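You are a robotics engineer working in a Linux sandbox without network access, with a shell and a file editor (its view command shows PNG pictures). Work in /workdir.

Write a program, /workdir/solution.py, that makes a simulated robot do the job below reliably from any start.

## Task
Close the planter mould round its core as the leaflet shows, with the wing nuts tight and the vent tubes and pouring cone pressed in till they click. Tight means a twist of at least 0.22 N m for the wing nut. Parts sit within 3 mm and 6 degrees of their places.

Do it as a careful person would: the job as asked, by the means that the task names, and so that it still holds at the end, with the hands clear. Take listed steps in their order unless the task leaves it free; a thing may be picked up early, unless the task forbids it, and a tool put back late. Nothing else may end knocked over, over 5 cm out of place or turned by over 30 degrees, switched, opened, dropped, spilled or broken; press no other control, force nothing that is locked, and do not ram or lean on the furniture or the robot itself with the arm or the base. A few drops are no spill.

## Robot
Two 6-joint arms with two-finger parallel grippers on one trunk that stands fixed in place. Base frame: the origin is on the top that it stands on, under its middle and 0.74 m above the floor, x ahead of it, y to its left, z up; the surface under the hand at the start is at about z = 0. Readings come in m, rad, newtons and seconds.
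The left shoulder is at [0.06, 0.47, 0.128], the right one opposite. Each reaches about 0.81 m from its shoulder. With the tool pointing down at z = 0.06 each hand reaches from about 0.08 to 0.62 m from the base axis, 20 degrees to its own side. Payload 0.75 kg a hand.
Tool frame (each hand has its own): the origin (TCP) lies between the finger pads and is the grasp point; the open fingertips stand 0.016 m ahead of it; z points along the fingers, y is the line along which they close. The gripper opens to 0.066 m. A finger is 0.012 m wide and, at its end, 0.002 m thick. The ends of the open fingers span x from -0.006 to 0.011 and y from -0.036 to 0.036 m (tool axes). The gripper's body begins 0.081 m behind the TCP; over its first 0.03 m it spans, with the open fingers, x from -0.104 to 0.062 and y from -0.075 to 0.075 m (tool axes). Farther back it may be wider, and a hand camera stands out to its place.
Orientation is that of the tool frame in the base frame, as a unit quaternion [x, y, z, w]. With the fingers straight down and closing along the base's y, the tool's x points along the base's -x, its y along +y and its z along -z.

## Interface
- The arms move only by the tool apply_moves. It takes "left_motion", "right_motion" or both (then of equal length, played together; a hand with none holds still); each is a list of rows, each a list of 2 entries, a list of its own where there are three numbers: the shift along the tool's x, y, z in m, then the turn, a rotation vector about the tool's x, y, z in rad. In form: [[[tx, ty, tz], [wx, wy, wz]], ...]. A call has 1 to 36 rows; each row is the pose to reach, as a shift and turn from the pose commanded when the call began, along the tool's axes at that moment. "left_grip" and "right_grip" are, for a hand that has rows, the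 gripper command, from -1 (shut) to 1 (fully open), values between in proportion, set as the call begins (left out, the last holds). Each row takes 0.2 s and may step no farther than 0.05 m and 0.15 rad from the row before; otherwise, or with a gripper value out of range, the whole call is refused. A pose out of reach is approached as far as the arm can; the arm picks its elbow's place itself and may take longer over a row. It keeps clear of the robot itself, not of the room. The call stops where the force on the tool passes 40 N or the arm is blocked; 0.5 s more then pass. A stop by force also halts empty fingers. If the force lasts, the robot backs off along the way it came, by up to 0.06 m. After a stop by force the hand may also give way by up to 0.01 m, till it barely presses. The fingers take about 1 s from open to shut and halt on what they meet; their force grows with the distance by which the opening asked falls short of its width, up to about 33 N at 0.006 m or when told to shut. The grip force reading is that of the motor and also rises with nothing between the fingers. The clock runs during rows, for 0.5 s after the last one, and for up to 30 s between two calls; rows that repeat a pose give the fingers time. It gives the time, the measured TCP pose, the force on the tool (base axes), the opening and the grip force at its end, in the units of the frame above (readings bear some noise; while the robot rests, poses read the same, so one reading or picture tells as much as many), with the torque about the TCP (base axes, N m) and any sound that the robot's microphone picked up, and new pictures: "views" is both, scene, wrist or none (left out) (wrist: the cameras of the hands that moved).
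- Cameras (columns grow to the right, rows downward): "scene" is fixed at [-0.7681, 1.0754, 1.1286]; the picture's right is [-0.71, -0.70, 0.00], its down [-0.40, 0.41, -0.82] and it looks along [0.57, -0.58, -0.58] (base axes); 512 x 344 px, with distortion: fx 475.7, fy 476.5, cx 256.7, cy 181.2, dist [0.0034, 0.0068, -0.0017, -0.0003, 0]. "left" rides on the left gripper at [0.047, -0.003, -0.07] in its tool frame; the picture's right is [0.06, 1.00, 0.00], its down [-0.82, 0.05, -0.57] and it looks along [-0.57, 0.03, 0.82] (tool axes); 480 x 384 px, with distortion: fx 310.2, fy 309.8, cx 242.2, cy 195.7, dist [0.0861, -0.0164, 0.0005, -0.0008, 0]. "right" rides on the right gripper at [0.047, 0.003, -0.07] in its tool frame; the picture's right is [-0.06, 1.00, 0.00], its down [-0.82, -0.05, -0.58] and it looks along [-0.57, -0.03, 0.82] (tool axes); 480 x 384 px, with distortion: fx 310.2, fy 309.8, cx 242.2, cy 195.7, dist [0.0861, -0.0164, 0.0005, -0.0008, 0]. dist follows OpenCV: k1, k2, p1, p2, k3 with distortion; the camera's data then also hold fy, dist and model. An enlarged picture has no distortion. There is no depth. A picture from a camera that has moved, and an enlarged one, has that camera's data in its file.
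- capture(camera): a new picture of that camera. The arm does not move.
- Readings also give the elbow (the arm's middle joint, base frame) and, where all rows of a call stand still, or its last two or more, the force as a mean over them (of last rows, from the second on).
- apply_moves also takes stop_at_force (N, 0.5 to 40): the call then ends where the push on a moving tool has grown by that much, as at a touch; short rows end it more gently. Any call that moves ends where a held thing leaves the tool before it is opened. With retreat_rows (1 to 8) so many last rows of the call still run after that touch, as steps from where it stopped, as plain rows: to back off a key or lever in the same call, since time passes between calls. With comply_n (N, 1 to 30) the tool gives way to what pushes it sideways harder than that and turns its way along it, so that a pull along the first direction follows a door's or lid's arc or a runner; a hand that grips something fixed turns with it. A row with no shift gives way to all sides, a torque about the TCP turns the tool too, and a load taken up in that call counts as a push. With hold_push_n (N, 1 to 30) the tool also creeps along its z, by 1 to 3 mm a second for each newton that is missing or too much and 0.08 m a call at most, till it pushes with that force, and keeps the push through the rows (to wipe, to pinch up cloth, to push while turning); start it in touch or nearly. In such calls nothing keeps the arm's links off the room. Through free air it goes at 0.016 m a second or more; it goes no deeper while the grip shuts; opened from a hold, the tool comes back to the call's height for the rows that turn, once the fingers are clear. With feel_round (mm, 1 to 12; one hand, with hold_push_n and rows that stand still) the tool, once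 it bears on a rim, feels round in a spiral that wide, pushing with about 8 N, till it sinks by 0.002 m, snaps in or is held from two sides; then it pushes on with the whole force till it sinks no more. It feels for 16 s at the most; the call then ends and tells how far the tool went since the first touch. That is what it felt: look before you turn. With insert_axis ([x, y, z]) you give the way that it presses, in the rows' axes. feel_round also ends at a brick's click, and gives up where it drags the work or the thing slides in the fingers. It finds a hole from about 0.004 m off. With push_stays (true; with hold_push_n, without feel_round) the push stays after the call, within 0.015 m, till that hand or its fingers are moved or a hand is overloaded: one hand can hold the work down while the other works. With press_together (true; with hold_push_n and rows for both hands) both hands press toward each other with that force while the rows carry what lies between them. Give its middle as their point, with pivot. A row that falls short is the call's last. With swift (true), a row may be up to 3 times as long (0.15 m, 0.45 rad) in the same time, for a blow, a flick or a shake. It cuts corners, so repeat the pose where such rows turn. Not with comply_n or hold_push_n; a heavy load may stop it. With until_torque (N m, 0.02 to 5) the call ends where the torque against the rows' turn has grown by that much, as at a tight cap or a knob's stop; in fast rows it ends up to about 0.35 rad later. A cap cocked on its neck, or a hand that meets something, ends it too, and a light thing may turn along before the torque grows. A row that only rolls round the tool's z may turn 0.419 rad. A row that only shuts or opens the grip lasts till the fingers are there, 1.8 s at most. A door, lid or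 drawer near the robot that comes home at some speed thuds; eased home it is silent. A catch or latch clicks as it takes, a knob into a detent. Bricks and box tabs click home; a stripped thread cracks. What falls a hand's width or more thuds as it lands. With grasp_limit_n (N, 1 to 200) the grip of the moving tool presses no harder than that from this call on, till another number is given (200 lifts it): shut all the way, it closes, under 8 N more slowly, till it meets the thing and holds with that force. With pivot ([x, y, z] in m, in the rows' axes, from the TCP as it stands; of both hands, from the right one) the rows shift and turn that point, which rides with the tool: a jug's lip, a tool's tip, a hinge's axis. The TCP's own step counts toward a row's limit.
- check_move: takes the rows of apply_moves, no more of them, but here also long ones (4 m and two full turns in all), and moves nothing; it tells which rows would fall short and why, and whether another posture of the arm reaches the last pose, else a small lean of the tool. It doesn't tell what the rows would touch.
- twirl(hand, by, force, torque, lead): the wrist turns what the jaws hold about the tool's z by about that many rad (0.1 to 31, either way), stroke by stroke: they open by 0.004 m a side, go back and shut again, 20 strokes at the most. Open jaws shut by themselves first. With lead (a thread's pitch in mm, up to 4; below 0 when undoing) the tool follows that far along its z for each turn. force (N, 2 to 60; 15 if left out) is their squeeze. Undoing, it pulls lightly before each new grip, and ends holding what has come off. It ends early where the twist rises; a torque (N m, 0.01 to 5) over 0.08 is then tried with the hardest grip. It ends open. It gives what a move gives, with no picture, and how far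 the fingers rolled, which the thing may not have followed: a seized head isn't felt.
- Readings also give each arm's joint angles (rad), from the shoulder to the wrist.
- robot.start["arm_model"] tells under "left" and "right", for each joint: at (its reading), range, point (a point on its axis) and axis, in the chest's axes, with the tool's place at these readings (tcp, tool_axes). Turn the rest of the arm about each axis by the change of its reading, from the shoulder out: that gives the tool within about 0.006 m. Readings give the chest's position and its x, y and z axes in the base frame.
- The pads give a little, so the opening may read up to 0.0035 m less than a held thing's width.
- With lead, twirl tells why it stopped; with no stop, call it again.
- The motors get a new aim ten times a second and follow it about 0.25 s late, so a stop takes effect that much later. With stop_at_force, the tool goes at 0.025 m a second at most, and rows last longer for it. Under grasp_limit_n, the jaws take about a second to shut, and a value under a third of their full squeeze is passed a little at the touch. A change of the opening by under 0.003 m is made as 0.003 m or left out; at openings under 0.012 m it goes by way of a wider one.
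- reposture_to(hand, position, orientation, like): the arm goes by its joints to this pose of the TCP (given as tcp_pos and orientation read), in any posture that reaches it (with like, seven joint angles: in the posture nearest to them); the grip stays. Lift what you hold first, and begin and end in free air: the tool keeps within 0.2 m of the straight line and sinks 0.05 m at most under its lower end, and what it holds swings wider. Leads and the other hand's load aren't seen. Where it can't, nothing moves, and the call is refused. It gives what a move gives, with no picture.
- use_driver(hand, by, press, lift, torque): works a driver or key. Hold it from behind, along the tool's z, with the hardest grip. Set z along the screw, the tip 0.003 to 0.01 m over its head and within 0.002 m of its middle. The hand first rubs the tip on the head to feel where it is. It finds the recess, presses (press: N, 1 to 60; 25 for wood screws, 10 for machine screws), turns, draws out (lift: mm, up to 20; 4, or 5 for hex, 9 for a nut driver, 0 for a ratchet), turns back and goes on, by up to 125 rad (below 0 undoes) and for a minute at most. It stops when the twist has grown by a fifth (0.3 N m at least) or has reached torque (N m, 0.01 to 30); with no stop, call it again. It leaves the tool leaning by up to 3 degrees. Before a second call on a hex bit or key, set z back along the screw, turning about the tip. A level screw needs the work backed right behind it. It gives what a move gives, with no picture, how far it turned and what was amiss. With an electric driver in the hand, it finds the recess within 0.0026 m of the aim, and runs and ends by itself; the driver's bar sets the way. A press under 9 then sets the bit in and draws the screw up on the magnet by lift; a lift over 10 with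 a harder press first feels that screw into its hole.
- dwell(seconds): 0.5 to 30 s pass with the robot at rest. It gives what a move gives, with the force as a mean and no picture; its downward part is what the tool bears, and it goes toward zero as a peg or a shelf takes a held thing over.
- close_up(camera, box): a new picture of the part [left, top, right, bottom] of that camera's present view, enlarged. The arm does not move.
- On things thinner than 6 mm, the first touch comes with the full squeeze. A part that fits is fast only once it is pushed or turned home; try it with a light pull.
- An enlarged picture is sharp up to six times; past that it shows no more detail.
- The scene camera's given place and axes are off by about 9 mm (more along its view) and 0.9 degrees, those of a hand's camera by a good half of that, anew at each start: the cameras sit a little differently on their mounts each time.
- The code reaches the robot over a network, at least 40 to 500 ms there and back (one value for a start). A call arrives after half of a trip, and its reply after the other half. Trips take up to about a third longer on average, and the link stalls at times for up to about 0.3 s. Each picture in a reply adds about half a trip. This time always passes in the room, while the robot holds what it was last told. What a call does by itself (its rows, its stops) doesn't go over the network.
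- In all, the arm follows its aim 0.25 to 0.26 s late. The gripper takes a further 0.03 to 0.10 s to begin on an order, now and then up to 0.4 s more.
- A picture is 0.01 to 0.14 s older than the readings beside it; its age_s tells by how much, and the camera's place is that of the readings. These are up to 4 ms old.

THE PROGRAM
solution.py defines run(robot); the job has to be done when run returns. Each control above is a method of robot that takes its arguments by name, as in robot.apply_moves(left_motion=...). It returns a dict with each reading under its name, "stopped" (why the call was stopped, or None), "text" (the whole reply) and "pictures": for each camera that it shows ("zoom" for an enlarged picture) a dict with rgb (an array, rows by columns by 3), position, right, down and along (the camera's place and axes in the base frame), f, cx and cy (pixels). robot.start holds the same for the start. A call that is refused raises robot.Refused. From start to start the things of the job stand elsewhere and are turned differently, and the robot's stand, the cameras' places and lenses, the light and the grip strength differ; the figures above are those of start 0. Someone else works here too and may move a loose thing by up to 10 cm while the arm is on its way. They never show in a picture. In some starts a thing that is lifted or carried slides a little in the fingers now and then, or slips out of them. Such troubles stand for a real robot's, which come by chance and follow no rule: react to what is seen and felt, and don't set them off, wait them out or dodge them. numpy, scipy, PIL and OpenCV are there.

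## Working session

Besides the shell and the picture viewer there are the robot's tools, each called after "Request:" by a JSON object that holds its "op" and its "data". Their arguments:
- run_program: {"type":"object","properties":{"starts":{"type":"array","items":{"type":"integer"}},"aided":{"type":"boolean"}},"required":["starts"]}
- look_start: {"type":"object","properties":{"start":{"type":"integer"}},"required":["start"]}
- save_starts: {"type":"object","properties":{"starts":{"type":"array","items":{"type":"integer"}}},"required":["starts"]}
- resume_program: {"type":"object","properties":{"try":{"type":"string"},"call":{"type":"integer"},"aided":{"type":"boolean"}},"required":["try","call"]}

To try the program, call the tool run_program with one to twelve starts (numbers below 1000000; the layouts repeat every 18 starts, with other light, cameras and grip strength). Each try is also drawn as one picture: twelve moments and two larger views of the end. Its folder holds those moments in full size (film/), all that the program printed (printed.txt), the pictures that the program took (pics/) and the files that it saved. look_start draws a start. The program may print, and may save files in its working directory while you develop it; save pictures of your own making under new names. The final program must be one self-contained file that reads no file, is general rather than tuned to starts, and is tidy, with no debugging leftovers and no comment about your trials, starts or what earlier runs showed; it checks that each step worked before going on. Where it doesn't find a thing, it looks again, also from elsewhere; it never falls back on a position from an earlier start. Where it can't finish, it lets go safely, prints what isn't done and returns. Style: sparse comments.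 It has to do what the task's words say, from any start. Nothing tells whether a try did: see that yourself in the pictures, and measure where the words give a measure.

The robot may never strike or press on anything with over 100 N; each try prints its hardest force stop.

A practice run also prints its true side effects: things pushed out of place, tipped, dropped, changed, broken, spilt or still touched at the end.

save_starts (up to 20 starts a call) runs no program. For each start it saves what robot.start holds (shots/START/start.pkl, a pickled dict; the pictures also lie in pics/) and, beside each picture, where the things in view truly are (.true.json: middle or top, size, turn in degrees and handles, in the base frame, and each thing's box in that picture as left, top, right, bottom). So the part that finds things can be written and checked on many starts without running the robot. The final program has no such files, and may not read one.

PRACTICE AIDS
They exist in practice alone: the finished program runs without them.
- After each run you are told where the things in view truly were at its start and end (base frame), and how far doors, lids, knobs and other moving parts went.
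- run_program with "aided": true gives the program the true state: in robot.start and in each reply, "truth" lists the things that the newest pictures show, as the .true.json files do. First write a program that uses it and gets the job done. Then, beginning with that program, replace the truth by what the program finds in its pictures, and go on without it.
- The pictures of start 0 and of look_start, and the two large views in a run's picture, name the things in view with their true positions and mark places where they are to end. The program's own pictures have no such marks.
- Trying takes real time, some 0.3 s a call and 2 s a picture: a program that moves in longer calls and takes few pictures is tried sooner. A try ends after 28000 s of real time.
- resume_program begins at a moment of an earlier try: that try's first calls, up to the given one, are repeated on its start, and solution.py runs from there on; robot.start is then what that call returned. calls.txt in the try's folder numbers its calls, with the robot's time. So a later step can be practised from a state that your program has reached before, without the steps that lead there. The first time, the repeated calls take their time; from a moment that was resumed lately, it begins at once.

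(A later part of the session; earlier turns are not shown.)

```bash
cd /workdir; cat src/a_geom.py src/b_vision.py
```

```text
import re
from itertools import product

import numpy as np
import cv2
from scipy.spatial.transform import Rotation

MM = 1e-3
DEG = np.pi / 180
EX, EY, EZ = np.eye(3)
OPEN = 0.066
inv = np.linalg.inv
norm = np.linalg.norm


# ---------------------------------------------------------------- geometry

def rot(v):
    return cv2.Rodrigues(np.array(v, float))[0]


def rotvec(R):
    return Rotation.from_matrix(R[:3, :3]).as_rotvec()


def frame(p=(0, 0, 0), R=None):
    T = np.eye(4)
    T[:3, 3] = p
    if R is not None:
        T[:3, :3] = R
    return T


def shift(x=0.0, y=0.0, z=0.0):
    return frame((x, y, z))


def turn(x=0.0, y=0.0, z=0.0):
    return frame(R=rot((x, y, z)))


def flat(x, y, yaw, z=0.0):
    return frame((x, y, z), rot((0, 0, yaw)))


def twist(v):
    return frame(v[:3], rot(v[3:6]))


def untwist(T):
    return np.r_[T[:3, 3], rotvec(T)]


def adjoint(T):
    R = T[:3, :3]
    return np.block([[R, np.cross(T[:3, 3], R.T).T], [np.zeros((3, 3)), R]])


def apply(T, P):
    return np.asarray(P) @ T[:3, :3].T + T[:3, 3]


def placed(T, P):
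    """The points at each of several poses."""
    return P @ np.swapaxes(T[..., :3, :3], -1, -2) + T[..., None, :3, 3]


def unit(v):
    return v / np.maximum(norm(v, axis=-1, keepdims=True), 1e-12)


def heading(v):
    return np.arctan2(v[1], v[0])


def wrap(a, period=2 * np.pi):
    return (a + period / 2) % period - period / 2


def angle(a, b):
    return np.arccos(np.clip(unit(a) @ unit(b), -1, 1))


def swing(a, b):
    """Smallest rotation that takes direction a to b."""
    return rot(unit(np.cross(a, b)) * angle(a, b))


def about(T, point, R):
    """T turned by R (base axes) about a point."""
    return frame(point, R) @ frame(-np.asarray(point)) @ T


# ---------------------------------------------------------------- meshes

ANY, STEEL, ORANGE, YELLOW, GREEN, BLUE, BLACK, WHITE, WOOD, HOLE, LINER = range(11)


class Mesh:
    """Triangles with a colour each; edges (i, j, face, face) with the weight they get in a fit."""

    def __init__(self, V, F, C, E, W):
        self.V, self.F, self.C, self.E, self.W = V, F, C, E, W
        self.N = unit(np.cross(V[F[:, 1]] - V[F[:, 0]], V[F[:, 2]] - V[F[:, 0]]))
        a, b = E[:, 2], E[:, 3]
        self.crease = ((self.N[a] * self.N[b]).sum(1) < 0.8) | (a == b) | (C[a] != C[b])

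    def __add__(self, o):
        nv, nf = len(self.V), len(self.F)
        return Mesh(np.r_[self.V, o.V], np.r_[self.F, o.F + nv], np.r_[self.C, o.C],
                    np.r_[self.E, o.E + [nv, nv, nf, nf]], np.r_[self.W, o.W])

    def moved(self, T):
        return Mesh(apply(T, self.V), self.F, self.C, self.E, self.W)

    def round_z(self, n):
        out = self
        for k in range(1, n):
            out = out + self.moved(turn(z=2 * np.pi * k / n))
        return out


def solid(V, F, C, weight):
    """A mesh from vertices in mm; weight is a number or one for each vertex."""
    V, F = np.array(V, float) * MM, np.array(F)
    sides = {}
    for k, f in enumerate(F.tolist()):
        for i, j in zip(f, f[1:] + f[:1]):
            sides.setdefault((min(i, j), max(i, j)), []).append(k)
    E = np.array([[i, j, f[0], f[-1]] for (i, j), f in sides.items()])
    w = np.broadcast_to(np.array(weight, float), len(V))
    return Mesh(V, F, np.broadcast_to(C, len(F)), E, np.minimum(w[E[:, 0]], w[E[:, 1]]))


def lathe(profile, colour, n=32, weight=1.0):
    """Body of revolution from (r, z) points that run up the outside."""
    a = np.arange(n) * 2 * np.pi / n
    V = [(max(r, 0.01) * np.cos(t), max(r, 0.01) * np.sin(t), z) for r, z in profile for t in a]
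    colours = np.broadcast_to(colour, len(profile) - 1)
    F, C = [], []
    for k, c in enumerate(colours):
        for i in range(n):
            p, q = k * n + i, k * n + (i + 1) % n
            F += [(p, q, q + n), (p, q + n, p + n)]
            C += [c, c]
    w = np.broadcast_to(weight, len(profile)) * np.array([r > 0 for r, _ in profile])
    return solid(V, F, C, np.repeat(w, n))


def triangulate(P):
    def side(a, b, c):
        return (b[0] - a[0]) * (c[1] - a[1]) - (b[1] - a[1]) * (c[0] - a[0])
    left, out = list(range(len(P))), []
    while len(left) > 2:
        for k in range(len(left)):
            t = left[k - 2], left[k - 1], left[k]
            a, b, c = (P[i] for i in t)
            inside = any(min(side(a, b, P[m]), side(b, c, P[m]), side(c, a, P[m])) >= 0
                         for m in left if m not in t)
            if side(a, b, c) > 0 and not inside:
                break
        out.append(t)
        left.remove(t[1])
    return out


def prism(outline, z0, z1, colour, top=None, weight=1.0):
    """Upright prism on a counter-clockwise outline; colour may be given for each side."""
    n = len(outline)
    V = [(x, y, z) for z in (z0, z1) for x, y in outline]
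    colours = np.broadcast_to(colour, n)
    F, C = [], []
    for i, c in enumerate(colours):
        j = (i + 1) % n
        F += [(i, j, j + n), (i, j + n, i + n)]
        C += [c, c]
    for a, b, c in triangulate(outline):
        F += [(c, b, a), (a + n, b + n, c + n)]
        C += [colours[0] if top is None else top] * 2
    return solid(V, F, C, weight)


def box(x, y):
    return [(x, -y), (x, y), (-x, y), (-x, -y)]


def mirrored(half):
    """Closes an outline that runs counter-clockwise through y >= 0."""
    return list(half) + [(x, -y) for x, y in half[::-1]]


def surface(mesh, spacing, colours=range(11)):
    """Points spread evenly over a mesh's faces of the given colours."""
    out = []
    for a, b, c in mesh.V[mesh.F[np.isin(mesh.C, colours)]]:
        n = int(2 * max(norm(b - a), norm(c - a), norm(c - b)) / spacing) + 1
        u, v = np.triu_indices(n + 1)
        out.append(a + u[:, None] * (b - a) / n + (n - v[:, None]) * (c - a) / n)
    P = np.concatenate(out)
    return P[np.unique(np.round(P / spacing), axis=0, return_index=True)[1]]
# ---------------------------------------------------------------- pictures

def ramp(x, lo, hi):
    return np.clip((x - lo) / (hi - lo), 0, 1)


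def band(x, a, b, c, d):
    return np.minimum(ramp(x, a, b), 1 - ramp(x, c, d))


def likeness(rgb):
    """How well each pixel (0..1, table grey at 0.4) agrees with each colour class."""
    hsv = cv2.cvtColor(rgb.reshape(-1, 1, 3).astype(np.float32), cv2.COLOR_RGB2HSV)
    h, s, v = hsv.reshape(rgb.shape).transpose(rgb.ndim - 1, *range(rgb.ndim - 1))
    h = wrap(h - 120, 360) + 120
    lit = ramp(v, 0.04, 0.1)
    out = np.zeros((11,) + h.shape, np.float32)
    out[ANY] = 1
    out[STEEL] = 1 - ramp(s, 0.3, 0.7) * 0.7
    out[ORANGE] = band(h, -25, -5, 26, 33) * ramp(s, 0.18, 0.4) * lit
    out[YELLOW] = band(h, 29, 37, 58, 75) * ramp(s, 0.17, 0.33) * lit
    out[GREEN] = band(h, 80, 105, 165, 185) * ramp(s, 0.15, 0.35) * ramp(v, 0.02, 0.06)
    out[BLUE] = band(h, 190, 203, 235, 255) * ramp(s, 0.2, 0.38) * lit
    out[BLACK] = (1 - ramp(v, 0.24, 0.48)) * (1 - ramp(s * v, 0.06, 0.12))
    out[WHITE] = ramp(v, 0.2, 0.42) * (1 - ramp(s, 0.25, 0.4))
    out[WOOD] = band(h, 16, 23, 35, 42) * band(s, 0.25, 0.38, 0.7, 0.82) * lit
    out[HOLE] = 1 - 0.7 * ramp(s * v, 0.15, 0.35)
    out[LINER] = np.maximum(out[ORANGE], 0.4 * out[YELLOW])
    return out


def table_gain(rgb):
    """Factors for the colour channels that bring the grey table to 0.4."""
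    a = rgb.reshape(-1, 3)[::5].astype(float)
    grey = a[(np.ptp(a, axis=1) < 0.25 * a.max(1)) & (a.max(1) > 45)]
    return 0.4 / np.median(grey if len(grey) else a + 1, 0)


class View:
    """An undistorted picture with its pinhole data."""

    def __init__(self, pic, gain):
        self.rgb = cv2.GaussianBlur(pic["rgb"].astype(np.float32) * np.float32(gain), (0, 0), 0.7)
        self.f, self.c = pic["f"], np.array([pic["cx"], pic["cy"]]) - 0.5
        self.size = np.array(self.rgb.shape[1::-1])

    def project(self, P):
        return self.c + self.f * P[..., :2] / np.maximum(P[..., 2:], 1e-3)

    def rays(self, uv):
        d = (np.asarray(uv, float) - self.c) / self.f
        return np.concatenate([d, np.ones_like(d[..., :1])], -1)

    def inside(self, uv, margin=0):
        return ((uv >= margin) & (uv <= self.size - 1 - margin)).all(-1)

    def sample(self, uv):
        grid = uv.reshape(len(uv), -1, 2).astype(np.float32)
        out = cv2.remap(self.rgb, grid, None, cv2.INTER_LINEAR, borderMode=cv2.BORDER_REPLICATE)
        return out.reshape(uv.shape[:-1] + (3,))


class Stage:
    """Meshes placed in a camera's frame, for ray casting."""

    def __init__(self, placed):
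        tri, colour = [], []
        for mesh, T in placed:
            t = apply(T, mesh.V)[mesh.F]
            keep = (((mesh.N @ T[:3, :3].T) * t[:, 0]).sum(1) < 0) & (t[:, :, 2].min(1) > 0.004)
            tri.append(t[keep])
            colour.append(mesh.C[keep])
        tri = np.concatenate(tri)
        self.colour = np.concatenate(colour)
        self.w = 1 / tri[:, :, 2]
        self.xy = tri[:, :, :2] * self.w[:, :, None]
        self.lo, self.hi = self.xy.min(1).astype(np.float32), self.xy.max(1).astype(np.float32)

    def cast(self, xy):
        """Depth and colour of the nearest face along each ray (x, y, 1)."""
        near = np.nonzero(((self.hi >= xy.min(0)) & (self.lo <= xy.max(0))).all(1))[0]
        lo, hi = self.lo[near], self.hi[near]
        x, y = xy.astype(np.float32).T[:, :, None]
        i, k = np.nonzero((x >= lo[:, 0]) & (x <= hi[:, 0]) & (y >= lo[:, 1]) & (y <= hi[:, 1]))
        k = near[k]
        d = self.xy[k] - xy[i, None]
        b = d[:, [1, 2, 0], 0] * d[:, [2, 0, 1], 1] - d[:, [1, 2, 0], 1] * d[:, [2, 0, 1], 0]
        hit = (b <= 0).all(1) & (b.sum(1) < 0)
        i, k, b = i[hit], k[hit], b[hit]
        w = (b * self.w[k]).sum(1) / b.sum(1)
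        order = np.argsort(w)
        depth, colour = np.full(len(xy), np.inf), np.full(len(xy), ANY)
        depth[i[order]], colour[i[order]] = 1 / w[order], self.colour[k[order]]
        return depth, colour


class Edges:
    """Points on a mesh's visible edges and the picture's edges near each of them."""

    def __init__(self, view, mesh, T, stage, reach, count=260):
        self.view = view
        V = apply(T, mesh.V)
        facing = ((mesh.N @ T[:3, :3].T) * V[mesh.F[:, 0]]).sum(1) < 0
        i, j, a, b = mesh.E.T
        use = (facing[a] != facing[b]) | (mesh.crease & facing[a])
        use = np.nonzero(use & (mesh.W > 0) & (np.maximum(V[i, 2], V[j, 2]) > 0.02))[0]
        length = norm(view.project(V[i[use]]) - view.project(V[j[use]]), axis=1)
        ends = np.r_[0, np.cumsum(np.minimum(length, 1500))]
        at = np.arange(1.0, ends[-1], max(4.0, ends[-1] / (8 * count)))
        k = np.searchsorted(ends, at, "right") - 1
        edge, t = use[k], (at - ends[k]) / (ends[k + 1] - ends[k])
        A, B = V[i[edge]], V[j[edge]]
        P = A + t[:, None] * (B - A)
        uv = view.project(P)
        along = unit(view.project(P + 1e-4 * unit(B - A)) - uv)
        normal = along[:, ::-1] * [1, -1]
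        ok = np.nonzero(view.inside(uv, 4) & (P[:, 2] > 0.02))[0]
        sides = np.zeros((2, len(P)), int)
        if len(ok):
            rays = np.concatenate([view.rays(uv[ok] + s * normal[ok]) for s in (-1.5, 1.5, 0)])
            depth, colour = (x.reshape(3, -1) for x in stage.cast(rays[:, :2]))
            sides[:, ok] = colour[:2]
            ok = ok[depth[2] > P[ok, 2] - 4e-4]
        ok = ok[np.unique(np.linspace(0, len(ok) - 1, min(count, len(ok))).astype(int))]
        self.edge, self.t, self.sides = edge[ok], t[ok], sides[:, ok]
        self.P, self.uv, self.normal = apply(inv(T), P[ok]), uv[ok], normal[ok]
        self.weight = mesh.W[self.edge]
        self.offsets = self.scores = np.zeros((0, 5))
        if len(ok):
            self.search(along[ok], int(reach))

    def search(self, along, reach):
        s = np.arange(-reach - 4, reach + 5)
        across = self.uv[:, None] + s[:, None] * self.normal[:, None]
        line = self.view.sample(across[:, None] + np.arange(-2, 3)[:, None, None] * along[:, None, None])
        line = line.mean(1)
        tone = np.sqrt(line + 0.01)
        g = norm(tone[:, 2:] - tone[:, :-2], axis=2)
        before, peak, after = g[:, 2:-4], g[:, 3:-3], g[:, 4:-2]
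        like, rows = likeness(line), np.arange(len(line))
        a, b = self.sides
        # The glossy tubes mirror the lid along their outline.
        fit_a, fit_b = (np.where(((own == BLUE) & (other == YELLOW))[:, None], 1 - like[YELLOW], like[own, rows])
                        for own, other in ((a, b), (b, a)))
        agree = fit_a[:, 1:-7] * fit_b[:, 7:-1]
        for colour, other, stray in ((a, b, fit_a[:, 7:-1]), (b, a, fit_b[:, 1:-7])):
            marked = np.isin(colour, (ORANGE, YELLOW, GREEN, BLUE)) & np.isin(other, (ANY, STEEL, BLACK))
            marked |= (colour == BLACK) & (other == ANY)
            agree = agree * (1 - 0.85 * stray * marked[:, None])
        score = peak ** 2 / (peak ** 2 + 0.03 ** 2) * (0.03 + agree) * (peak >= before) * (peak > after)
        score *= self.view.inside(across[:, 4:-4], 2)
        best = np.argsort(-score, 1)[:, :5]
        lo, mid, hi = (np.take_along_axis(x, best, 1) for x in (before, peak, after))
        self.offsets = best - reach + np.clip(0.5 * (hi - lo) / (2 * mid - lo - hi + 1e-9), -0.5, 0.5)
        self.scores = np.take_along_axis(score, best, 1)

    def match(self, P, sigma):
        """For points P in the camera's frame: pixels to go along the normal, and the strength of the edge there."""
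        gone = ((self.view.project(P) - self.uv) * self.normal).sum(1)
        d = self.offsets - gone[:, None]
        p = self.scores * np.exp(-0.5 * (d / sigma) ** 2)
        total = p.sum(1)
        return (p * d).sum(1) / (total + 1e-12), total

    def equations(self, T, sigma):
        """Normal equations for a small motion (shift, turn) of the mesh in its own frame."""
        P = apply(T, self.P)
        d, strength = self.match(P, sigma)
        self.sure, self.strength = strength / (strength + 0.12), np.minimum(strength, 1)
        n = np.c_[self.normal, -(self.normal * P[:, :2]).sum(1) / P[:, 2]] * (self.view.f / P[:, 2:])
        n = n @ T[:3, :3]
        J = np.c_[n, np.cross(self.P, n)]
        w = self.sure * self.weight / (4 + sigma ** 2 + (0.5 * MM * self.view.f / P[:, 2]) ** 2)
        return J.T @ (J * w[:, None]), J.T @ (d * w)
```

```bash
cd /workdir; cat src/c_parts.py src/d_arm.py
```

```text
# ---------------------------------------------------------------- the parts (sizes in mm)

QUARTER_TURN = np.pi / 2
DOWN = turn(y=np.pi)
TIP = 0.016


def plate_mesh():
    slab = lathe([(148.5, 0), (148.5, 17), (147.1, 18), (0, 18)], STEEL, 4, [0.2, 0, 0.3, 0])
    disc = lathe([(54.15, 18), (52.35, 23.5), (0, 23.5)], ORANGE, 48)
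    pin = lathe([(5.5, 23.5), (5.5, 37), (3.9, 41), (0, 41)], STEEL, 16)
    post = prism([(7.47 * np.cos(a), 7.47 * np.sin(a)) for a in np.arange(6) * np.pi / 3], 18, 108.1, STEEL)
    post += lathe([(3.87, 108.1), (3.87, 122), (1.8, 126.4), (0, 126.4)], STEEL, 12)
    peg = lathe([(3.85, 18), (3.85, 26), (1.9, 30), (0, 30)], STEEL, 12)
    corner = post.moved(shift(94 * MM)) + peg.moved(shift(72 * MM))
    return (slab + corner.round_z(4)).moved(turn(z=np.pi / 4)) + disc + pin


def quarter_mesh():
    a = np.linspace(-0.784, 0.784, 13)
    wall = [(62 * np.cos(t), 62 * np.sin(t)) for t in a] + [(55 * np.cos(t), 55 * np.sin(t)) for t in a[::-1]]
    mesh = prism(wall, 0, 89.8, [YELLOW] * 12 + [LINER] * 14, ORANGE, ([1] * 14 + [0.1] * 11 + [1]) * 2)
    mesh.V[:13, :2] *= 61 / 62
    flange = [(61.7, 0.1), (83.8, 0.1), (83.8, 6.5), (78.3, 6.5), (78.3, 4.3), (61.7, 4.3)]
    mesh += prism(flange, 0, 89.3, [ORANGE] + [YELLOW] * 5, YELLOW).moved(turn(z=-np.pi / 4))
    mesh += prism([(x, -y) for x, y in flange[::-1]], 0, 89.3, YELLOW).moved(turn(z=np.pi / 4))
    mesh += prism(mirrored([(83, 3.7), (81.2, 7.9), (77, 9.7), (60.5, 11.8)]), 0, 5, YELLOW)
    return mesh + lathe([(4.5, 5.05), (4.2, 5.05), (0, 5.05)], [YELLOW, HOLE], 16, [0, 1, 0]).moved(shift(72 * MM))


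def clip_mesh():
    half = [(8.3, 7.6), (8.07, 8.75), (7.42, 9.72), (6.45, 10.37), (5.3, 10.6), (-8.23, 10.6),
            (-8.23, 5.4), (-5.25, 5.4), (-5.25, 7.75), (2.1, 7.75)]
    return prism(mirrored(half), 0, 84, BLACK)


def lid_mesh():
    z = 7.95
    corner = lathe([(4.9, z), (4.6, z), (0, z)], [YELLOW, HOLE], 16, [0, 1, 0]).moved(shift(66.47 * MM, 66.47 * MM))
    vent = lathe([(7.8, z), (5.4, z), (4, z), (0, z)], [BLUE, YELLOW, HOLE], 16).moved(shift(43 * MM))
    boss = lathe([(16, 7.9), (16, 30), (8.4, 30), (8.4, 7.9)], WHITE, 32, [1, 1, 1, 0])
    return prism(box(78, 78), 0, 7.9, YELLOW) + (corner + vent).round_z(4) + boss


def nut_mesh():
    hub = lathe([(4.2, 11), (4.2, 0), (9.2, 0), (7, 11), (4.2, 11)], STEEL, 20)
    wing = prism([(8.3, 2.2), (11.8, 2.8), (19.8, 11), (19.8, 19.6), (19.1, 21.3), (17.6, 22.7), (14.9, 22.9),
                  (12.2, 22.2), (6.3, 11.2)], -1.7, 1.7, STEEL)
    return hub + wing.moved(turn(x=QUARTER_TURN)).round_z(2)


FINGER_RINGS = ((-73, -30, 27, 8, 30), (-50, -30, 27, 6.5, 27), (-30, -19.15, 16.35, 4.61, 22.7),
                (16, -2.5, 7.5, -0.09, 1.55))


def finger_mesh(side):
    V = [(x, side * y, z) for z, a, b, c, d in FINGER_RINGS for x, y in ((b, c), (b, d), (a, d), (a, c))]
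    F = prism(box(1, 1), 0, 1, BLACK).F
    F = np.concatenate([F[:8], F[:8] + 4, F[:8] + 8, F[9::2] + 8])
    mesh = solid(V, F[:, ::side], BLACK, 1.0)
    mesh.W[mesh.E[:, 1] < 12] = 0
    return mesh


FINGERS = finger_mesh(1), finger_mesh(-1)


def fingers(gap):
    mesh = FINGERS[0].moved(shift(y=gap / 2)) + FINGERS[1].moved(shift(y=-gap / 2))
    mesh.crease[:] = False
    return mesh


def block(x0, x1, y, z0, z1):
    return prism([(x1, -y), (x1, y), (x0, y), (x0, -y)], z0, z1, BLACK)


BODY = (block(-41, 34, 79, -104, -78) + block(-29, 21, 79, -80, -69) + block(-45, 35, 35, -230, -104)
        + block(-111, -45, 29, -137, -88) + block(30, 66, 24, -94, -67))
UPRIGHT, ON_ITS_SIDE = np.eye(4), turn(x=QUARTER_TURN)


class Grip:
    """A way to hold a part: the tool's pose in the part's frame.

    The fingers close level along `yaw`; a positive `lean` brings the camera over the part. Angles in degrees.
    `cost` says how poorly the camera then sees the part go in; `rest` is how the part lies meanwhile;
    `give` is how far the opening may read under the width.
    """

    def __init__(self, point, yaw, lean, width, room, beyond, cost, rest=UPRIGHT, give=4.5):
        self.point = np.array([2.5, 0, 16 - beyond]) * MM
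        self.pose = (frame(np.array(point) * MM) @ inv(rest) @ turn(z=(yaw - 90) * DEG) @ DOWN @ turn(y=lean * DEG)
                     @ frame(-self.point))
        self.width, self.least, self.cost = width * MM, (width - give) * MM, cost
        self.opening = min(OPEN, (width + 2 * room) * MM)
        corners = np.r_[FINGERS[0].V + [0, self.opening / 2, 0], FINGERS[1].V - [0, self.opening / 2, 0], BODY.V]
        self.tips, self.bulk = corners[corners[:, 2] > 0], corners[corners[:, 2] < 0]

    def dip(self, T):
        """How far the open fingertips would reach into the table."""
        return np.maximum(0, 0.5 * MM - placed(T, self.tips)[..., 2].min(-1))


def pinches(point, yaws, leans, width, room, beyond, **more):
    return [Grip(point, yaw, lean, width, room, beyond, cost, **more) for yaw in yaws for lean, cost in leans.items()]


def quarter_grips():
    """By the top of the wall; and, when it has fallen over, across a corner, by a flange or by the foot."""
    def at(r, a, z):
        return r * np.cos(a * DEG), r * np.sin(a * DEG), z

    costs = {(0, 0): 0, (0, 15): 0.2, (15, 0): 0.5, (15, 15): 0.3, (15, 28): 1.2, (28, 15): 1.5, (28, 28): 2,
             (-15, 0): 1.5, (-15, -10): 2.5, (-30, 0): 8}
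    grips = [Grip(at(58.5, a, 77), a + flip, lean, 7, 5, 4, cost)
             for (lean, aside), cost in costs.items() for a, flip in ((-aside, 0), (aside, 180))]
    for side in (1, -1):
        for lean in (55, 65, 75, 90, 110, 130, -55, -65, -75, -90, -110, -130):
            turned, z = np.sign(lean) * 90, 55 if abs(lean) < 90 else 42
            grips.append(Grip(at(69.4, 45 * side, z), 135 * side + turned, lean, 28.8, 5, 5, np.inf))
            grips.append(Grip(at(81, 42.7 * side, z), 45 * side + turned, lean, 6.5, 4, 8, np.inf))
    return grips + pinches((73, 0, 2.5), (0, 180), RELAY_ONLY, 5, 6, 5, rest=ON_ITS_FLANGES, give=3.5)


class Kind:
    """order: how many turns about z look the same (0: all); clue: what marks it in a picture;
    laid: how it can lie besides upright; fallen: how else it may end up; stands: how it is put down, at what cost."""

    def __init__(self, name, mesh, order, count, clue, grips=(), laid=(), fallen=(), stands=((0, UPRIGHT),)):
        self.name, self.mesh, self.order, self.count, self.clue = name, mesh, order, count, clue
        self.grips, self.points = list(grips), surface(mesh, 0.007)
        self.marks = surface(mesh, 0.003, range(11) if STEEL in clue else clue)
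        self.centre = (mesh.V.min(0) + mesh.V.max(0)) / 2
        self.size = np.ptp(mesh.V, axis=0)
        self.rests, self.fallen = [self.resting(T) for T in (UPRIGHT, *laid)], [self.resting(T) for T in fallen]
        self.stands = [(cost, self.resting(T)) for cost, T in stands]
        self.flips = [UPRIGHT]

    def resting(self, T):
        return shift(*-apply(T, self.centre)[:2], -apply(T, self.mesh.V)[:, 2].min()) @ T

    def turned(self, pose, by):
        """The pose that looks the same and is turned about its own axis by about that much."""
        step = 2 * np.pi / (self.order or 1000)
        return pose @ turn(z=step * np.round(by / step))

    def nearest(self, pose, like):
        """Of the poses that look the same, the one that is nearest to another."""
        pose = max((pose @ flip for flip in self.flips), key=lambda T: T[:3, 2] @ like[:3, 2])
        return self.turned(pose, heading((inv(pose) @ like)[:, 0]))

    def differ(self, a, b):
        """How far the thing's points lie apart at two poses, at most."""
        P = self.points[::10]
        return norm(apply(inv(a) @ self.nearest(b, a), P) - P, axis=1).max()

    def settled(self, pose, like):
        """A fitted pose, put exactly at the rest that it is close to."""
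        pose = self.nearest(pose, like)
        if abs(pose[2, 2]) < 0.9:
            pose = self.turned(pose, wrap(heading(pose[2]) - QUARTER_TURN))
        up = max(((pose @ flip)[:3, :3] @ rest[2, :3] for rest in self.rests + self.fallen for flip in self.flips),
                 key=lambda v: v[2])
        return about(pose, apply(pose, self.centre), swing(up, EZ)) if angle(up, EZ) < 6 * DEG else pose


ROUND = range(0, 360, 20)
MILD = {0: 0, 15: 0.2, 30: 0.8, -15: 1, -30: 3}
SIDEWAYS = {90: 0.3, 75: 0, 60: 0, 50: 0.3, 40: 1, -40: 8, -50: 8, -60: 8, -75: 8, -90: 8}
STEEP = {45: 1.5, 60: 2, -45: 5, -60: 6}
ASKEW = -30, 0, 30, 150, 180, 210
RELAY_ONLY = dict.fromkeys(range(-45, 46, 15), np.inf)
FROM_BELOW = dict.fromkeys((105, 120, -105, -120), np.inf)
ON_ITS_WINGS, ON_ITS_RIM = turn(x=121 * DEG), turn(x=65.7 * DEG)
ON_ITS_BACK, ON_ITS_FLANGES = turn(y=102.4 * DEG), turn(y=-QUARTER_TURN)

PLATE = Kind("plate", plate_mesh(), 4, 1, [ORANGE])
CORE = Kind("core", lathe([(0, 0), (28.4, 0), (26, 66), (23.5, 69), (0, 69)], GREEN, 32), 0, 1, [GREEN],
            pinches((0, 0, 54), ROUND, MILD, 53, 7, 4) + pinches((0, 0, 54), (0, 180), STEEP, 53, 7, 5)
            + pinches((0, 0, 42), (0, 180), RELAY_ONLY, 54, 6, 5, rest=ON_ITS_SIDE),
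            fallen=[turn(x=92 * DEG)], stands=[(0, UPRIGHT), (3, turn(x=92 * DEG))])
QUARTER = Kind("quarter", quarter_mesh(), 1, 4, [ORANGE, YELLOW], quarter_grips(),
               fallen=[ON_ITS_BACK, ON_ITS_FLANGES], stands=[(0, UPRIGHT), (5, ON_ITS_BACK), (5, ON_ITS_FLANGES)])
CLIP = Kind("clip", clip_mesh(), 1, 4, [BLACK],
            pinches((0, 0, 73), (90, 270), {0: 0, 15: 0, 30: 0.5, 45: 1, 60: 2, -15: 3, -30: 8, -45: 8}, 21.2, 5, 4)
            + pinches((0, 0, 73), (0, 180), {0: 1, 15: 1, 30: 1.5, 45: 2, 60: 3, -45: 8}, 16.5, 5, 4)
            + pinches((0, 0, 42), (90, 270), dict.fromkeys((90, -90), np.inf), 21.2, 5, 4)
            + pinches((0, 0, 42), (0, 180), dict.fromkeys((90, -90), np.inf), 16.5, 5, 4),
            fallen=[turn(y=QUARTER_TURN), turn(y=-QUARTER_TURN), ON_ITS_SIDE],
            stands=[(1, UPRIGHT)] + [(0, turn(*v)) for v in np.array([EX, -EX, EY, -EY]) * QUARTER_TURN])
LID = Kind("lid", lid_mesh(), 4, 1, [YELLOW], pinches((0, 0, 18), ROUND, MILD, 32, 8, 4))
NUT = Kind("wing nut", nut_mesh(), 2, 4, [STEEL],
           pinches((0, 0, 15), (0, 180), {**SIDEWAYS, **MILD, **FROM_BELOW}, 39.6, 6, 5)
           + pinches((0, 0, 6), (70, 90, 110, 250, 270, 290), RELAY_ONLY, 16, 6, 3, rest=ON_ITS_SIDE, give=7),
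           [ON_ITS_SIDE], [ON_ITS_WINGS] + [ON_ITS_SIDE @ turn(z=roll * DEG) for roll in (-22, 22)],
           [(0, UPRIGHT), (3.5, ON_ITS_WINGS)])
TUBE = Kind("vent tube", lathe([(3, 10), (3, 0), (3.01, 0), (3.75, 1.5), (3.75, 7.07), (6.35, 7.07), (6.35, 49),
                                (4, 49), (4, 30)], BLUE, 20, [0, 0.3, 1, 1, 1, 1, 1, 0.3, 0]), 0, 4, [BLUE],
            pinches((0, 0, 36), (0, 180), SIDEWAYS, 12.7, 7, 3.5) + pinches((0, 0, 40), ROUND, MILD, 12.7, 7, 3.5)
            + sum((pinches((0, 0, z), ASKEW, RELAY_ONLY, 12.7, 8, 3.5, rest=ON_ITS_SIDE) for z in (17, 39)), [])
            + sum((pinches((x, 0, 24.5), (90, 270), RELAY_ONLY, 49, 6, 2, rest=ON_ITS_SIDE) for x in (-4, 0, 4)), []),
            [ON_ITS_SIDE], stands=[(0, ON_ITS_SIDE)])
CONE = Kind("pouring cone", lathe([(0, 0), (7, 0), (8.26, 2), (8.26, 15.4), (14.05, 15.4), (14.05, 19.5), (26, 41.2),
                                   (26, 55.2), (24.3, 55.2), (24.3, 41.2), (5, 19.5)], [WHITE] * 7 + [STEEL] * 3, 32,
                                  [0, 1, 1, 1, 1, 1, 1, 1, 0.5, 0, 0]), 0, 1, [STEEL],
            pinches((0, 0, 46), ROUND, MILD, 52, 7, 3, give=10)
            + pinches((0, 0, 48), (0, 180), {**STEEP, **FROM_BELOW}, 52, 7, 4, give=10)
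            + pinches((0, 0, 9), (0, 180), dict.fromkeys((115, 125, -115, -125), np.inf), 16.5, 6, 1),
            [ON_ITS_RIM], [DOWN], [(0, UPRIGHT), (1, ON_ITS_RIM)])
CLIP.flips.append(shift(z=0.084) @ turn(x=np.pi))
VENT_BLOCK = Kind("vent block", prism(box(140, 30), 0, 22, WOOD), 2, 1, [WOOD])
CLIP_BLOCK = Kind("clip block", prism(box(110, 22.5), 0, 18, WOOD), 2, 1, [WOOD])
CLIP.rests.append(shift(z=0.005))
TUBE.rests.append(shift(z=0.009))
CONE.marks = CONE.marks[CONE.marks[:, 2] > 0.052]
LEAFLET = Kind("leaflet", prism([(1.5, 0), (1.5, 297)] + [(-1.5, h) for h in range(297, -1, -11)], -210, 210, WHITE)
               .moved(turn(y=30 * DEG) @ turn(x=QUARTER_TURN)), 1, 1, [WHITE])

FOOT = (lathe([(111, 0), (111, 20), (0, 20)], BLACK, 8).moved(turn(z=np.pi / 8))
        + lathe([(75, 20), (75, 130), (0, 130)], BLACK, 12)
        + prism(box(70, 75), 0, 75, BLACK).moved(shift(-0.12)))
MAST = sum((prism(box(27, 27), 0, 150 + 50 * k, BLACK).moved(shift(-0.015 * k)) for k in range(12)),
           lathe([(56, 0), (56, 47), (44, 47), (44, 100), (0, 100)], BLACK, 12))
STAND = [(MAST, shift()), (FOOT, shift(0.06, 0.47)), (FOOT, shift(0.06, -0.47))]
BEYOND = [(prism(box(600, 100), 0, z, ANY), shift(0.3, y)) for y, z in ((0.75, 80), (0.83, 380), (-0.88, 380))]
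# ---------------------------------------------------------------- arms

UPPER, FORE, HAND = np.array([0.05955, 0, 0.3]), 0.3, 0.1997
NUDGE = 0.011       # a joint takes no notice of a much smaller change of its command
SUBSETS = [np.nonzero([k >> j & 1 for j in range(6)])[0] for k in range(1, 64)]
JOINTS = [0, 1, 3, 4, 5, 6]


def spin(axis, a):
    R = np.zeros(np.shape(a) + (3, 3))
    i, j = (axis + 1) % 3, (axis + 2) % 3
    R[..., axis, axis] = 1
    R[..., i, i] = R[..., j, j] = np.cos(a)
    R[..., j, i], R[..., i, j] = np.sin(a), -np.sin(a)
    return R


def frames(p, R):
    T = np.zeros(R.shape[:-2] + (4, 4))
    T[..., :3, :3], T[..., :3, 3], T[..., 3, 3] = R, p, 1
    return T


def camera_frame(pic):
    u, _, vt = np.linalg.svd(np.c_[pic["right"], pic["down"], pic["along"]])
    return frame(pic["position"], u @ vt)


class Arm:
    """One arm. Joint angles q are the true ones: the readings plus the calibrated offsets."""

    def __init__(self, robot, side, sounds):
        self.robot, self.side, self.sounds = robot, side, sounds
        model = robot.start["arm_model"][side]
        self.shoulder = np.add(model["point"][1], robot.start["chest position"])
        self.limits = np.array(model["range"])[JOINTS]
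        self.sense = np.sign(model["axis"][0][2]) ** np.array([1, 0, 0, 1, 0, 1])
        self.offset, self.sag, self.way = np.zeros((3, 6))
        self.read(robot.start)
        self.forget()
        self.nominal = inv(self.tool) @ camera_frame(robot.start["pictures"][side])
        self.mount = self.nominal
        self.gain = table_gain(robot.start["pictures"][side]["rgb"])
        self.held = self.grip = self.taken = self.grasp = self.hold = None

    def chain(self, q):
        """Elbow, wrist and tool pose."""
        base = spin(2, q[..., 0])
        fore = base @ spin(1, q[..., 1] + q[..., 2] - np.pi / 2)
        R = fore @ spin(0, q[..., 3]) @ spin(1, q[..., 4] + np.pi / 2) @ spin(2, q[..., 5])
        elbow = self.shoulder + base @ spin(1, q[..., 1]) @ UPPER
        wrist = elbow + FORE * fore[..., 0]
        return elbow, wrist, frames(wrist + HAND * R[..., 2], R)

    def fk(self, q):
        return self.chain(q)[2]

    def ik(self, T):
        w = T[..., :3, 3] - HAND * T[..., :3, 2] - self.shoulder
        yaw, rise = np.arctan2(w[..., 1], w[..., 0]), np.arctan2(w[..., 2], norm(w[..., :2], axis=-1))
        d, a = norm(w, axis=-1), norm(UPPER)
        upper = np.pi / 2 - rise - np.arccos(np.clip((a * a + d * d - FORE ** 2) / (2 * a * d), -1, 1))
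        upper -= np.arctan2(UPPER[0], UPPER[2])
        pitch = np.arccos(np.clip((FORE ** 2 + d * d - a * a) / (2 * FORE * d), -1, 1)) - rise
        M = np.swapaxes(spin(2, yaw) @ spin(1, pitch), -1, -2) @ T[..., :3, :3]
        return np.stack([yaw, upper, pitch + np.pi / 2 - upper, np.arctan2(M[..., 1, 2], -M[..., 2, 2]),
                         np.arccos(np.clip(M[..., 0, 2], -1, 1)), np.arctan2(M[..., 0, 1], -M[..., 0, 0])], -1)

    def slack(self, q):
        read = q - self.offset
        return np.minimum(read - self.limits[:, 0], self.limits[:, 1] - read).min(-1)

    def ease(self, q):
        """How far a posture is from the joints' stops, from singular postures and from the hand meeting the arm."""
        bend, roll = np.sin(q[..., 4]), q[..., 5]
        housing = np.arccos((bend * (25 * abs(np.sin(roll)) - 107 * np.cos(roll)) - 67 * np.cos(q[..., 4])) / 129)
        own = np.minimum.reduce([q[..., 2] - 0.4, 2.7 - q[..., 2], q[..., 4] - 0.3, 2.6 - abs(q[..., 3]),
                                 housing - 0.45])
        return np.minimum(self.slack(q) - 0.04, own)

    def read(self, reply):
        get = lambda name: reply[self.side + "_" + name]
        self.q = self.ik(frame(get("tcp_pos"), Rotation.from_quat(get("orientation")).as_matrix())) + self.offset
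        self.tool = self.fk(self.q)
        self.gap, self.squeeze = get("finger_gap"), get("gripper_force")
        self.force, self.torque = np.array(get("ft_force")), np.array(get("torque"))
        self.reply = reply

    def call(self, name, **args):
        reply = getattr(self.robot, name)(**args)
        self.sounds += re.findall(r"\w+", str(reply.get("heard", "")))
        if name != "close_up":
            self.read(reply)
        return reply

    def play(self, rows, opening=None, **args):
        """False if the robot stopped early."""
        if opening is not None:
            args[self.side + "_grip"] = float(np.clip(2 * opening / OPEN - 1, -1, 1))
        reply = self.call("apply_moves", **{self.side + "_motion": rows}, **args)
        if reply["stopped"] or "out of reach" in reply["text"] or abs(self.command + self.offset - self.q).max() > 0.2:
            self.forget()
            return False
        return True

    def rows(self, commands, step):
        """Rows through the joint commands, for as far as one call goes, and the commands that are left."""
        origin, rows, last = inv(self.fk(self.command)), [], np.zeros(6)
        commands = list(commands)
        while commands and len(rows) < 32 and norm(last[3:]) < 2.4:
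            share = 1.0
            for _ in range(12):
                q = self.command + share * (commands[0] - self.command)
                row = untwist(origin @ self.fk(q))
                excess = max(norm(row[:3] - last[:3]) / step, norm(row[3:] - last[3:]) / min(0.14, 12 * step))
                if excess <= 1:
                    break
                share /= np.ceil(excess)
            if share == 1.0:
                commands.pop(0)
            rows.append([row[:3].tolist(), row[3:].tolist()])
            self.command, last = q, row
        return rows, commands

    def send(self, commands, step=0.045, **args):
        while len(commands):
            rows, commands = self.rows(commands, step)
            if not self.play(rows, **args):
                return False
        return True

    def set_fingers(self, opening):
        self.send([self.command] * 2, opening=opening)

    def roll(self, by, step=0.41, wait=0, nudge=(0, 0, 0), **args):
        """Turns the last joint, after waiting for the fingers and shifting the tool by a nudge in base axes."""
        origin, n = self.fk(self.command), int(abs(by) / step) + 1
        offset = (origin[:3, :3].T @ nudge).tolist()
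        self.command = self.ik(shift(*nudge) @ origin) + [0, 0, 0, 0, 0, by]
        return self.play([[offset, [0, 0, by * max(k, 0) / n]] for k in range(1 - wait, n + 1)], **args)

    def push(self, force, rows=2, **args):
        """Presses straight down and eases off again, or the soft arm would spring forward once the fingers open."""
        down = (self.tool[:3, :3].T @ -EZ).tolist()
        self.play([[[0, 0, 0], [0, 0, 0]]] * rows, hold_push_n=force, insert_axis=down, **args)
        self.forget()
        self.sync()

    def aim(self, q, way):
        """The command at which the joints, moving the given way, come to rest at q despite weight and friction."""
        q = q + max(0, 0.39 - q[2]) * np.array([0, -0.5, 1, 0, -0.5, 0])     # a straight elbow could flip over
        upper = UPPER[0] * np.cos(q[1]) + UPPER[2] * np.sin(q[1])
        pitch = q[1] + q[2] - np.pi / 2
        fore = FORE * np.cos(pitch)
        hand = HAND * (np.cos(pitch) * np.cos(q[4]) - np.sin(pitch) * np.sin(q[4]) * np.cos(q[3]))
        shoulder, elbow = upper + 0.64 * fore + 0.21 * hand, fore + 0.37 * hand
        friction = np.array([4.8, 2.6 + 29.6 * abs(shoulder), 7.2 + 8 * elbow, 3.7, 3.1, 6])
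        weight = np.array([0, -52.3 * shoulder, -35.5 * elbow, 9 * np.sin(q[3]) * np.sin(q[4]), -20 * hand, 0])
        return q - self.offset + self.sag + 1e-3 * (weight + way * friction)

    def forget(self):
        """For after the robot has changed the commanded pose by itself."""
        self.way = np.zeros(6)
        self.command, self.lost = self.aim(self.q, self.way), True

    def sync(self):
        """Makes the commanded pose known again, by asking for the posture that the arm is in."""
        if self.lost:
            T = self.fk(self.command)
            try:
                self.call("reposture_to", hand=self.side, position=T[:3, 3].tolist(),
                          orientation=Rotation.from_matrix(T[:3, :3]).as_quat().tolist(),
                          like=np.insert(self.sense * self.command, 2, 0).tolist())
                self.lost = False
            except self.robot.Refused:
                pass

    def learn(self, moved, gain):
        miss = moved * (self.command - self.aim(self.q, self.way))
        if self.lost:
            self.command = self.command - np.clip(miss, -0.02, 0.02)
        else:
            self.sag = self.sag + gain * np.clip(miss, -0.015, 0.015)

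    def follow(self, path, touching=False, **args):
        """Goes through joint angles, leading each joint by its friction."""
        commands, at, command, run = [], self.q, self.command, np.zeros(6)
        for q in path:
            moves = abs(q - at) > 0.004
            way = np.where(moves, np.sign(q - at), self.way)
            if not commands:
                commands.append(command + 0.8 * (self.aim(at, way) - self.aim(at, self.way)))
            run = np.where(way == self.way, run, 0) + moves * abs(q - at)
            at, command, self.way = np.where(moves, q, at), np.where(moves, self.aim(q, way), command), way
            commands.append(command)
        done = self.send(commands, **args)
        if done and not touching:
            self.learn(run > NUDGE, 0.25)
        return done

    def jacobian(self, point):
        q = self.q + 1e-5 * np.eye(6)
        return np.array([np.r_[apply(T, point) - apply(self.tool, point), rotvec(T @ inv(self.tool))]
                         for T in self.fk(q)]).T / 1e-5

    def error(self, T, point=(0, 0, 0)):
        """The shift of a point of the tool and the turn that are missing to pose T, in base axes."""
        return np.r_[apply(T, point) - apply(self.tool, point), rotvec(T @ inv(self.tool))]

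    def settle(self, T, point=(0, 0, 0), level=0.5 * MM, height=1.5 * MM, tilt=0.8 * DEG, tries=10):
        """Each move of a joint ends a little off by chance, so only the joints that matter are moved again."""
        weight = 1 / np.array([level, level, height, tilt, tilt, tilt])
        for _ in range(tries):
            e = weight * self.error(T, point)
            if max(norm(e[:2]), abs(e[2]), norm(e[3:])) < 1:
                return True
            J = weight[:, None] * self.jacobian(point)
            plans = []
            for joints in SUBSETS:
                d = np.linalg.lstsq(J[:, joints], e, rcond=None)[0]
                plans.append((norm(e - J[:, joints] @ d) ** 2 + (0.0018 * norm(J[:, joints])) ** 2, joints, d))
            _, joints, d = min(plans, key=lambda plan: plan[0])
            change = np.zeros(6)
            change[joints] = d
            moved = change != 0
            self.way = np.where(moved, np.sign(change), self.way)
            command = np.where(moved, self.aim(self.q + change, self.way), self.command)
            short = moved & ((command - self.command) * self.way < NUDGE)
            back = np.where(short, np.minimum(command * self.way, self.command * self.way) - NUDGE, 0) * self.way
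            back = np.where(short, back, self.command)
            if self.send([back, back, command] if short.any() else [command]):
                self.learn(moved, 0.4)
        return False
```

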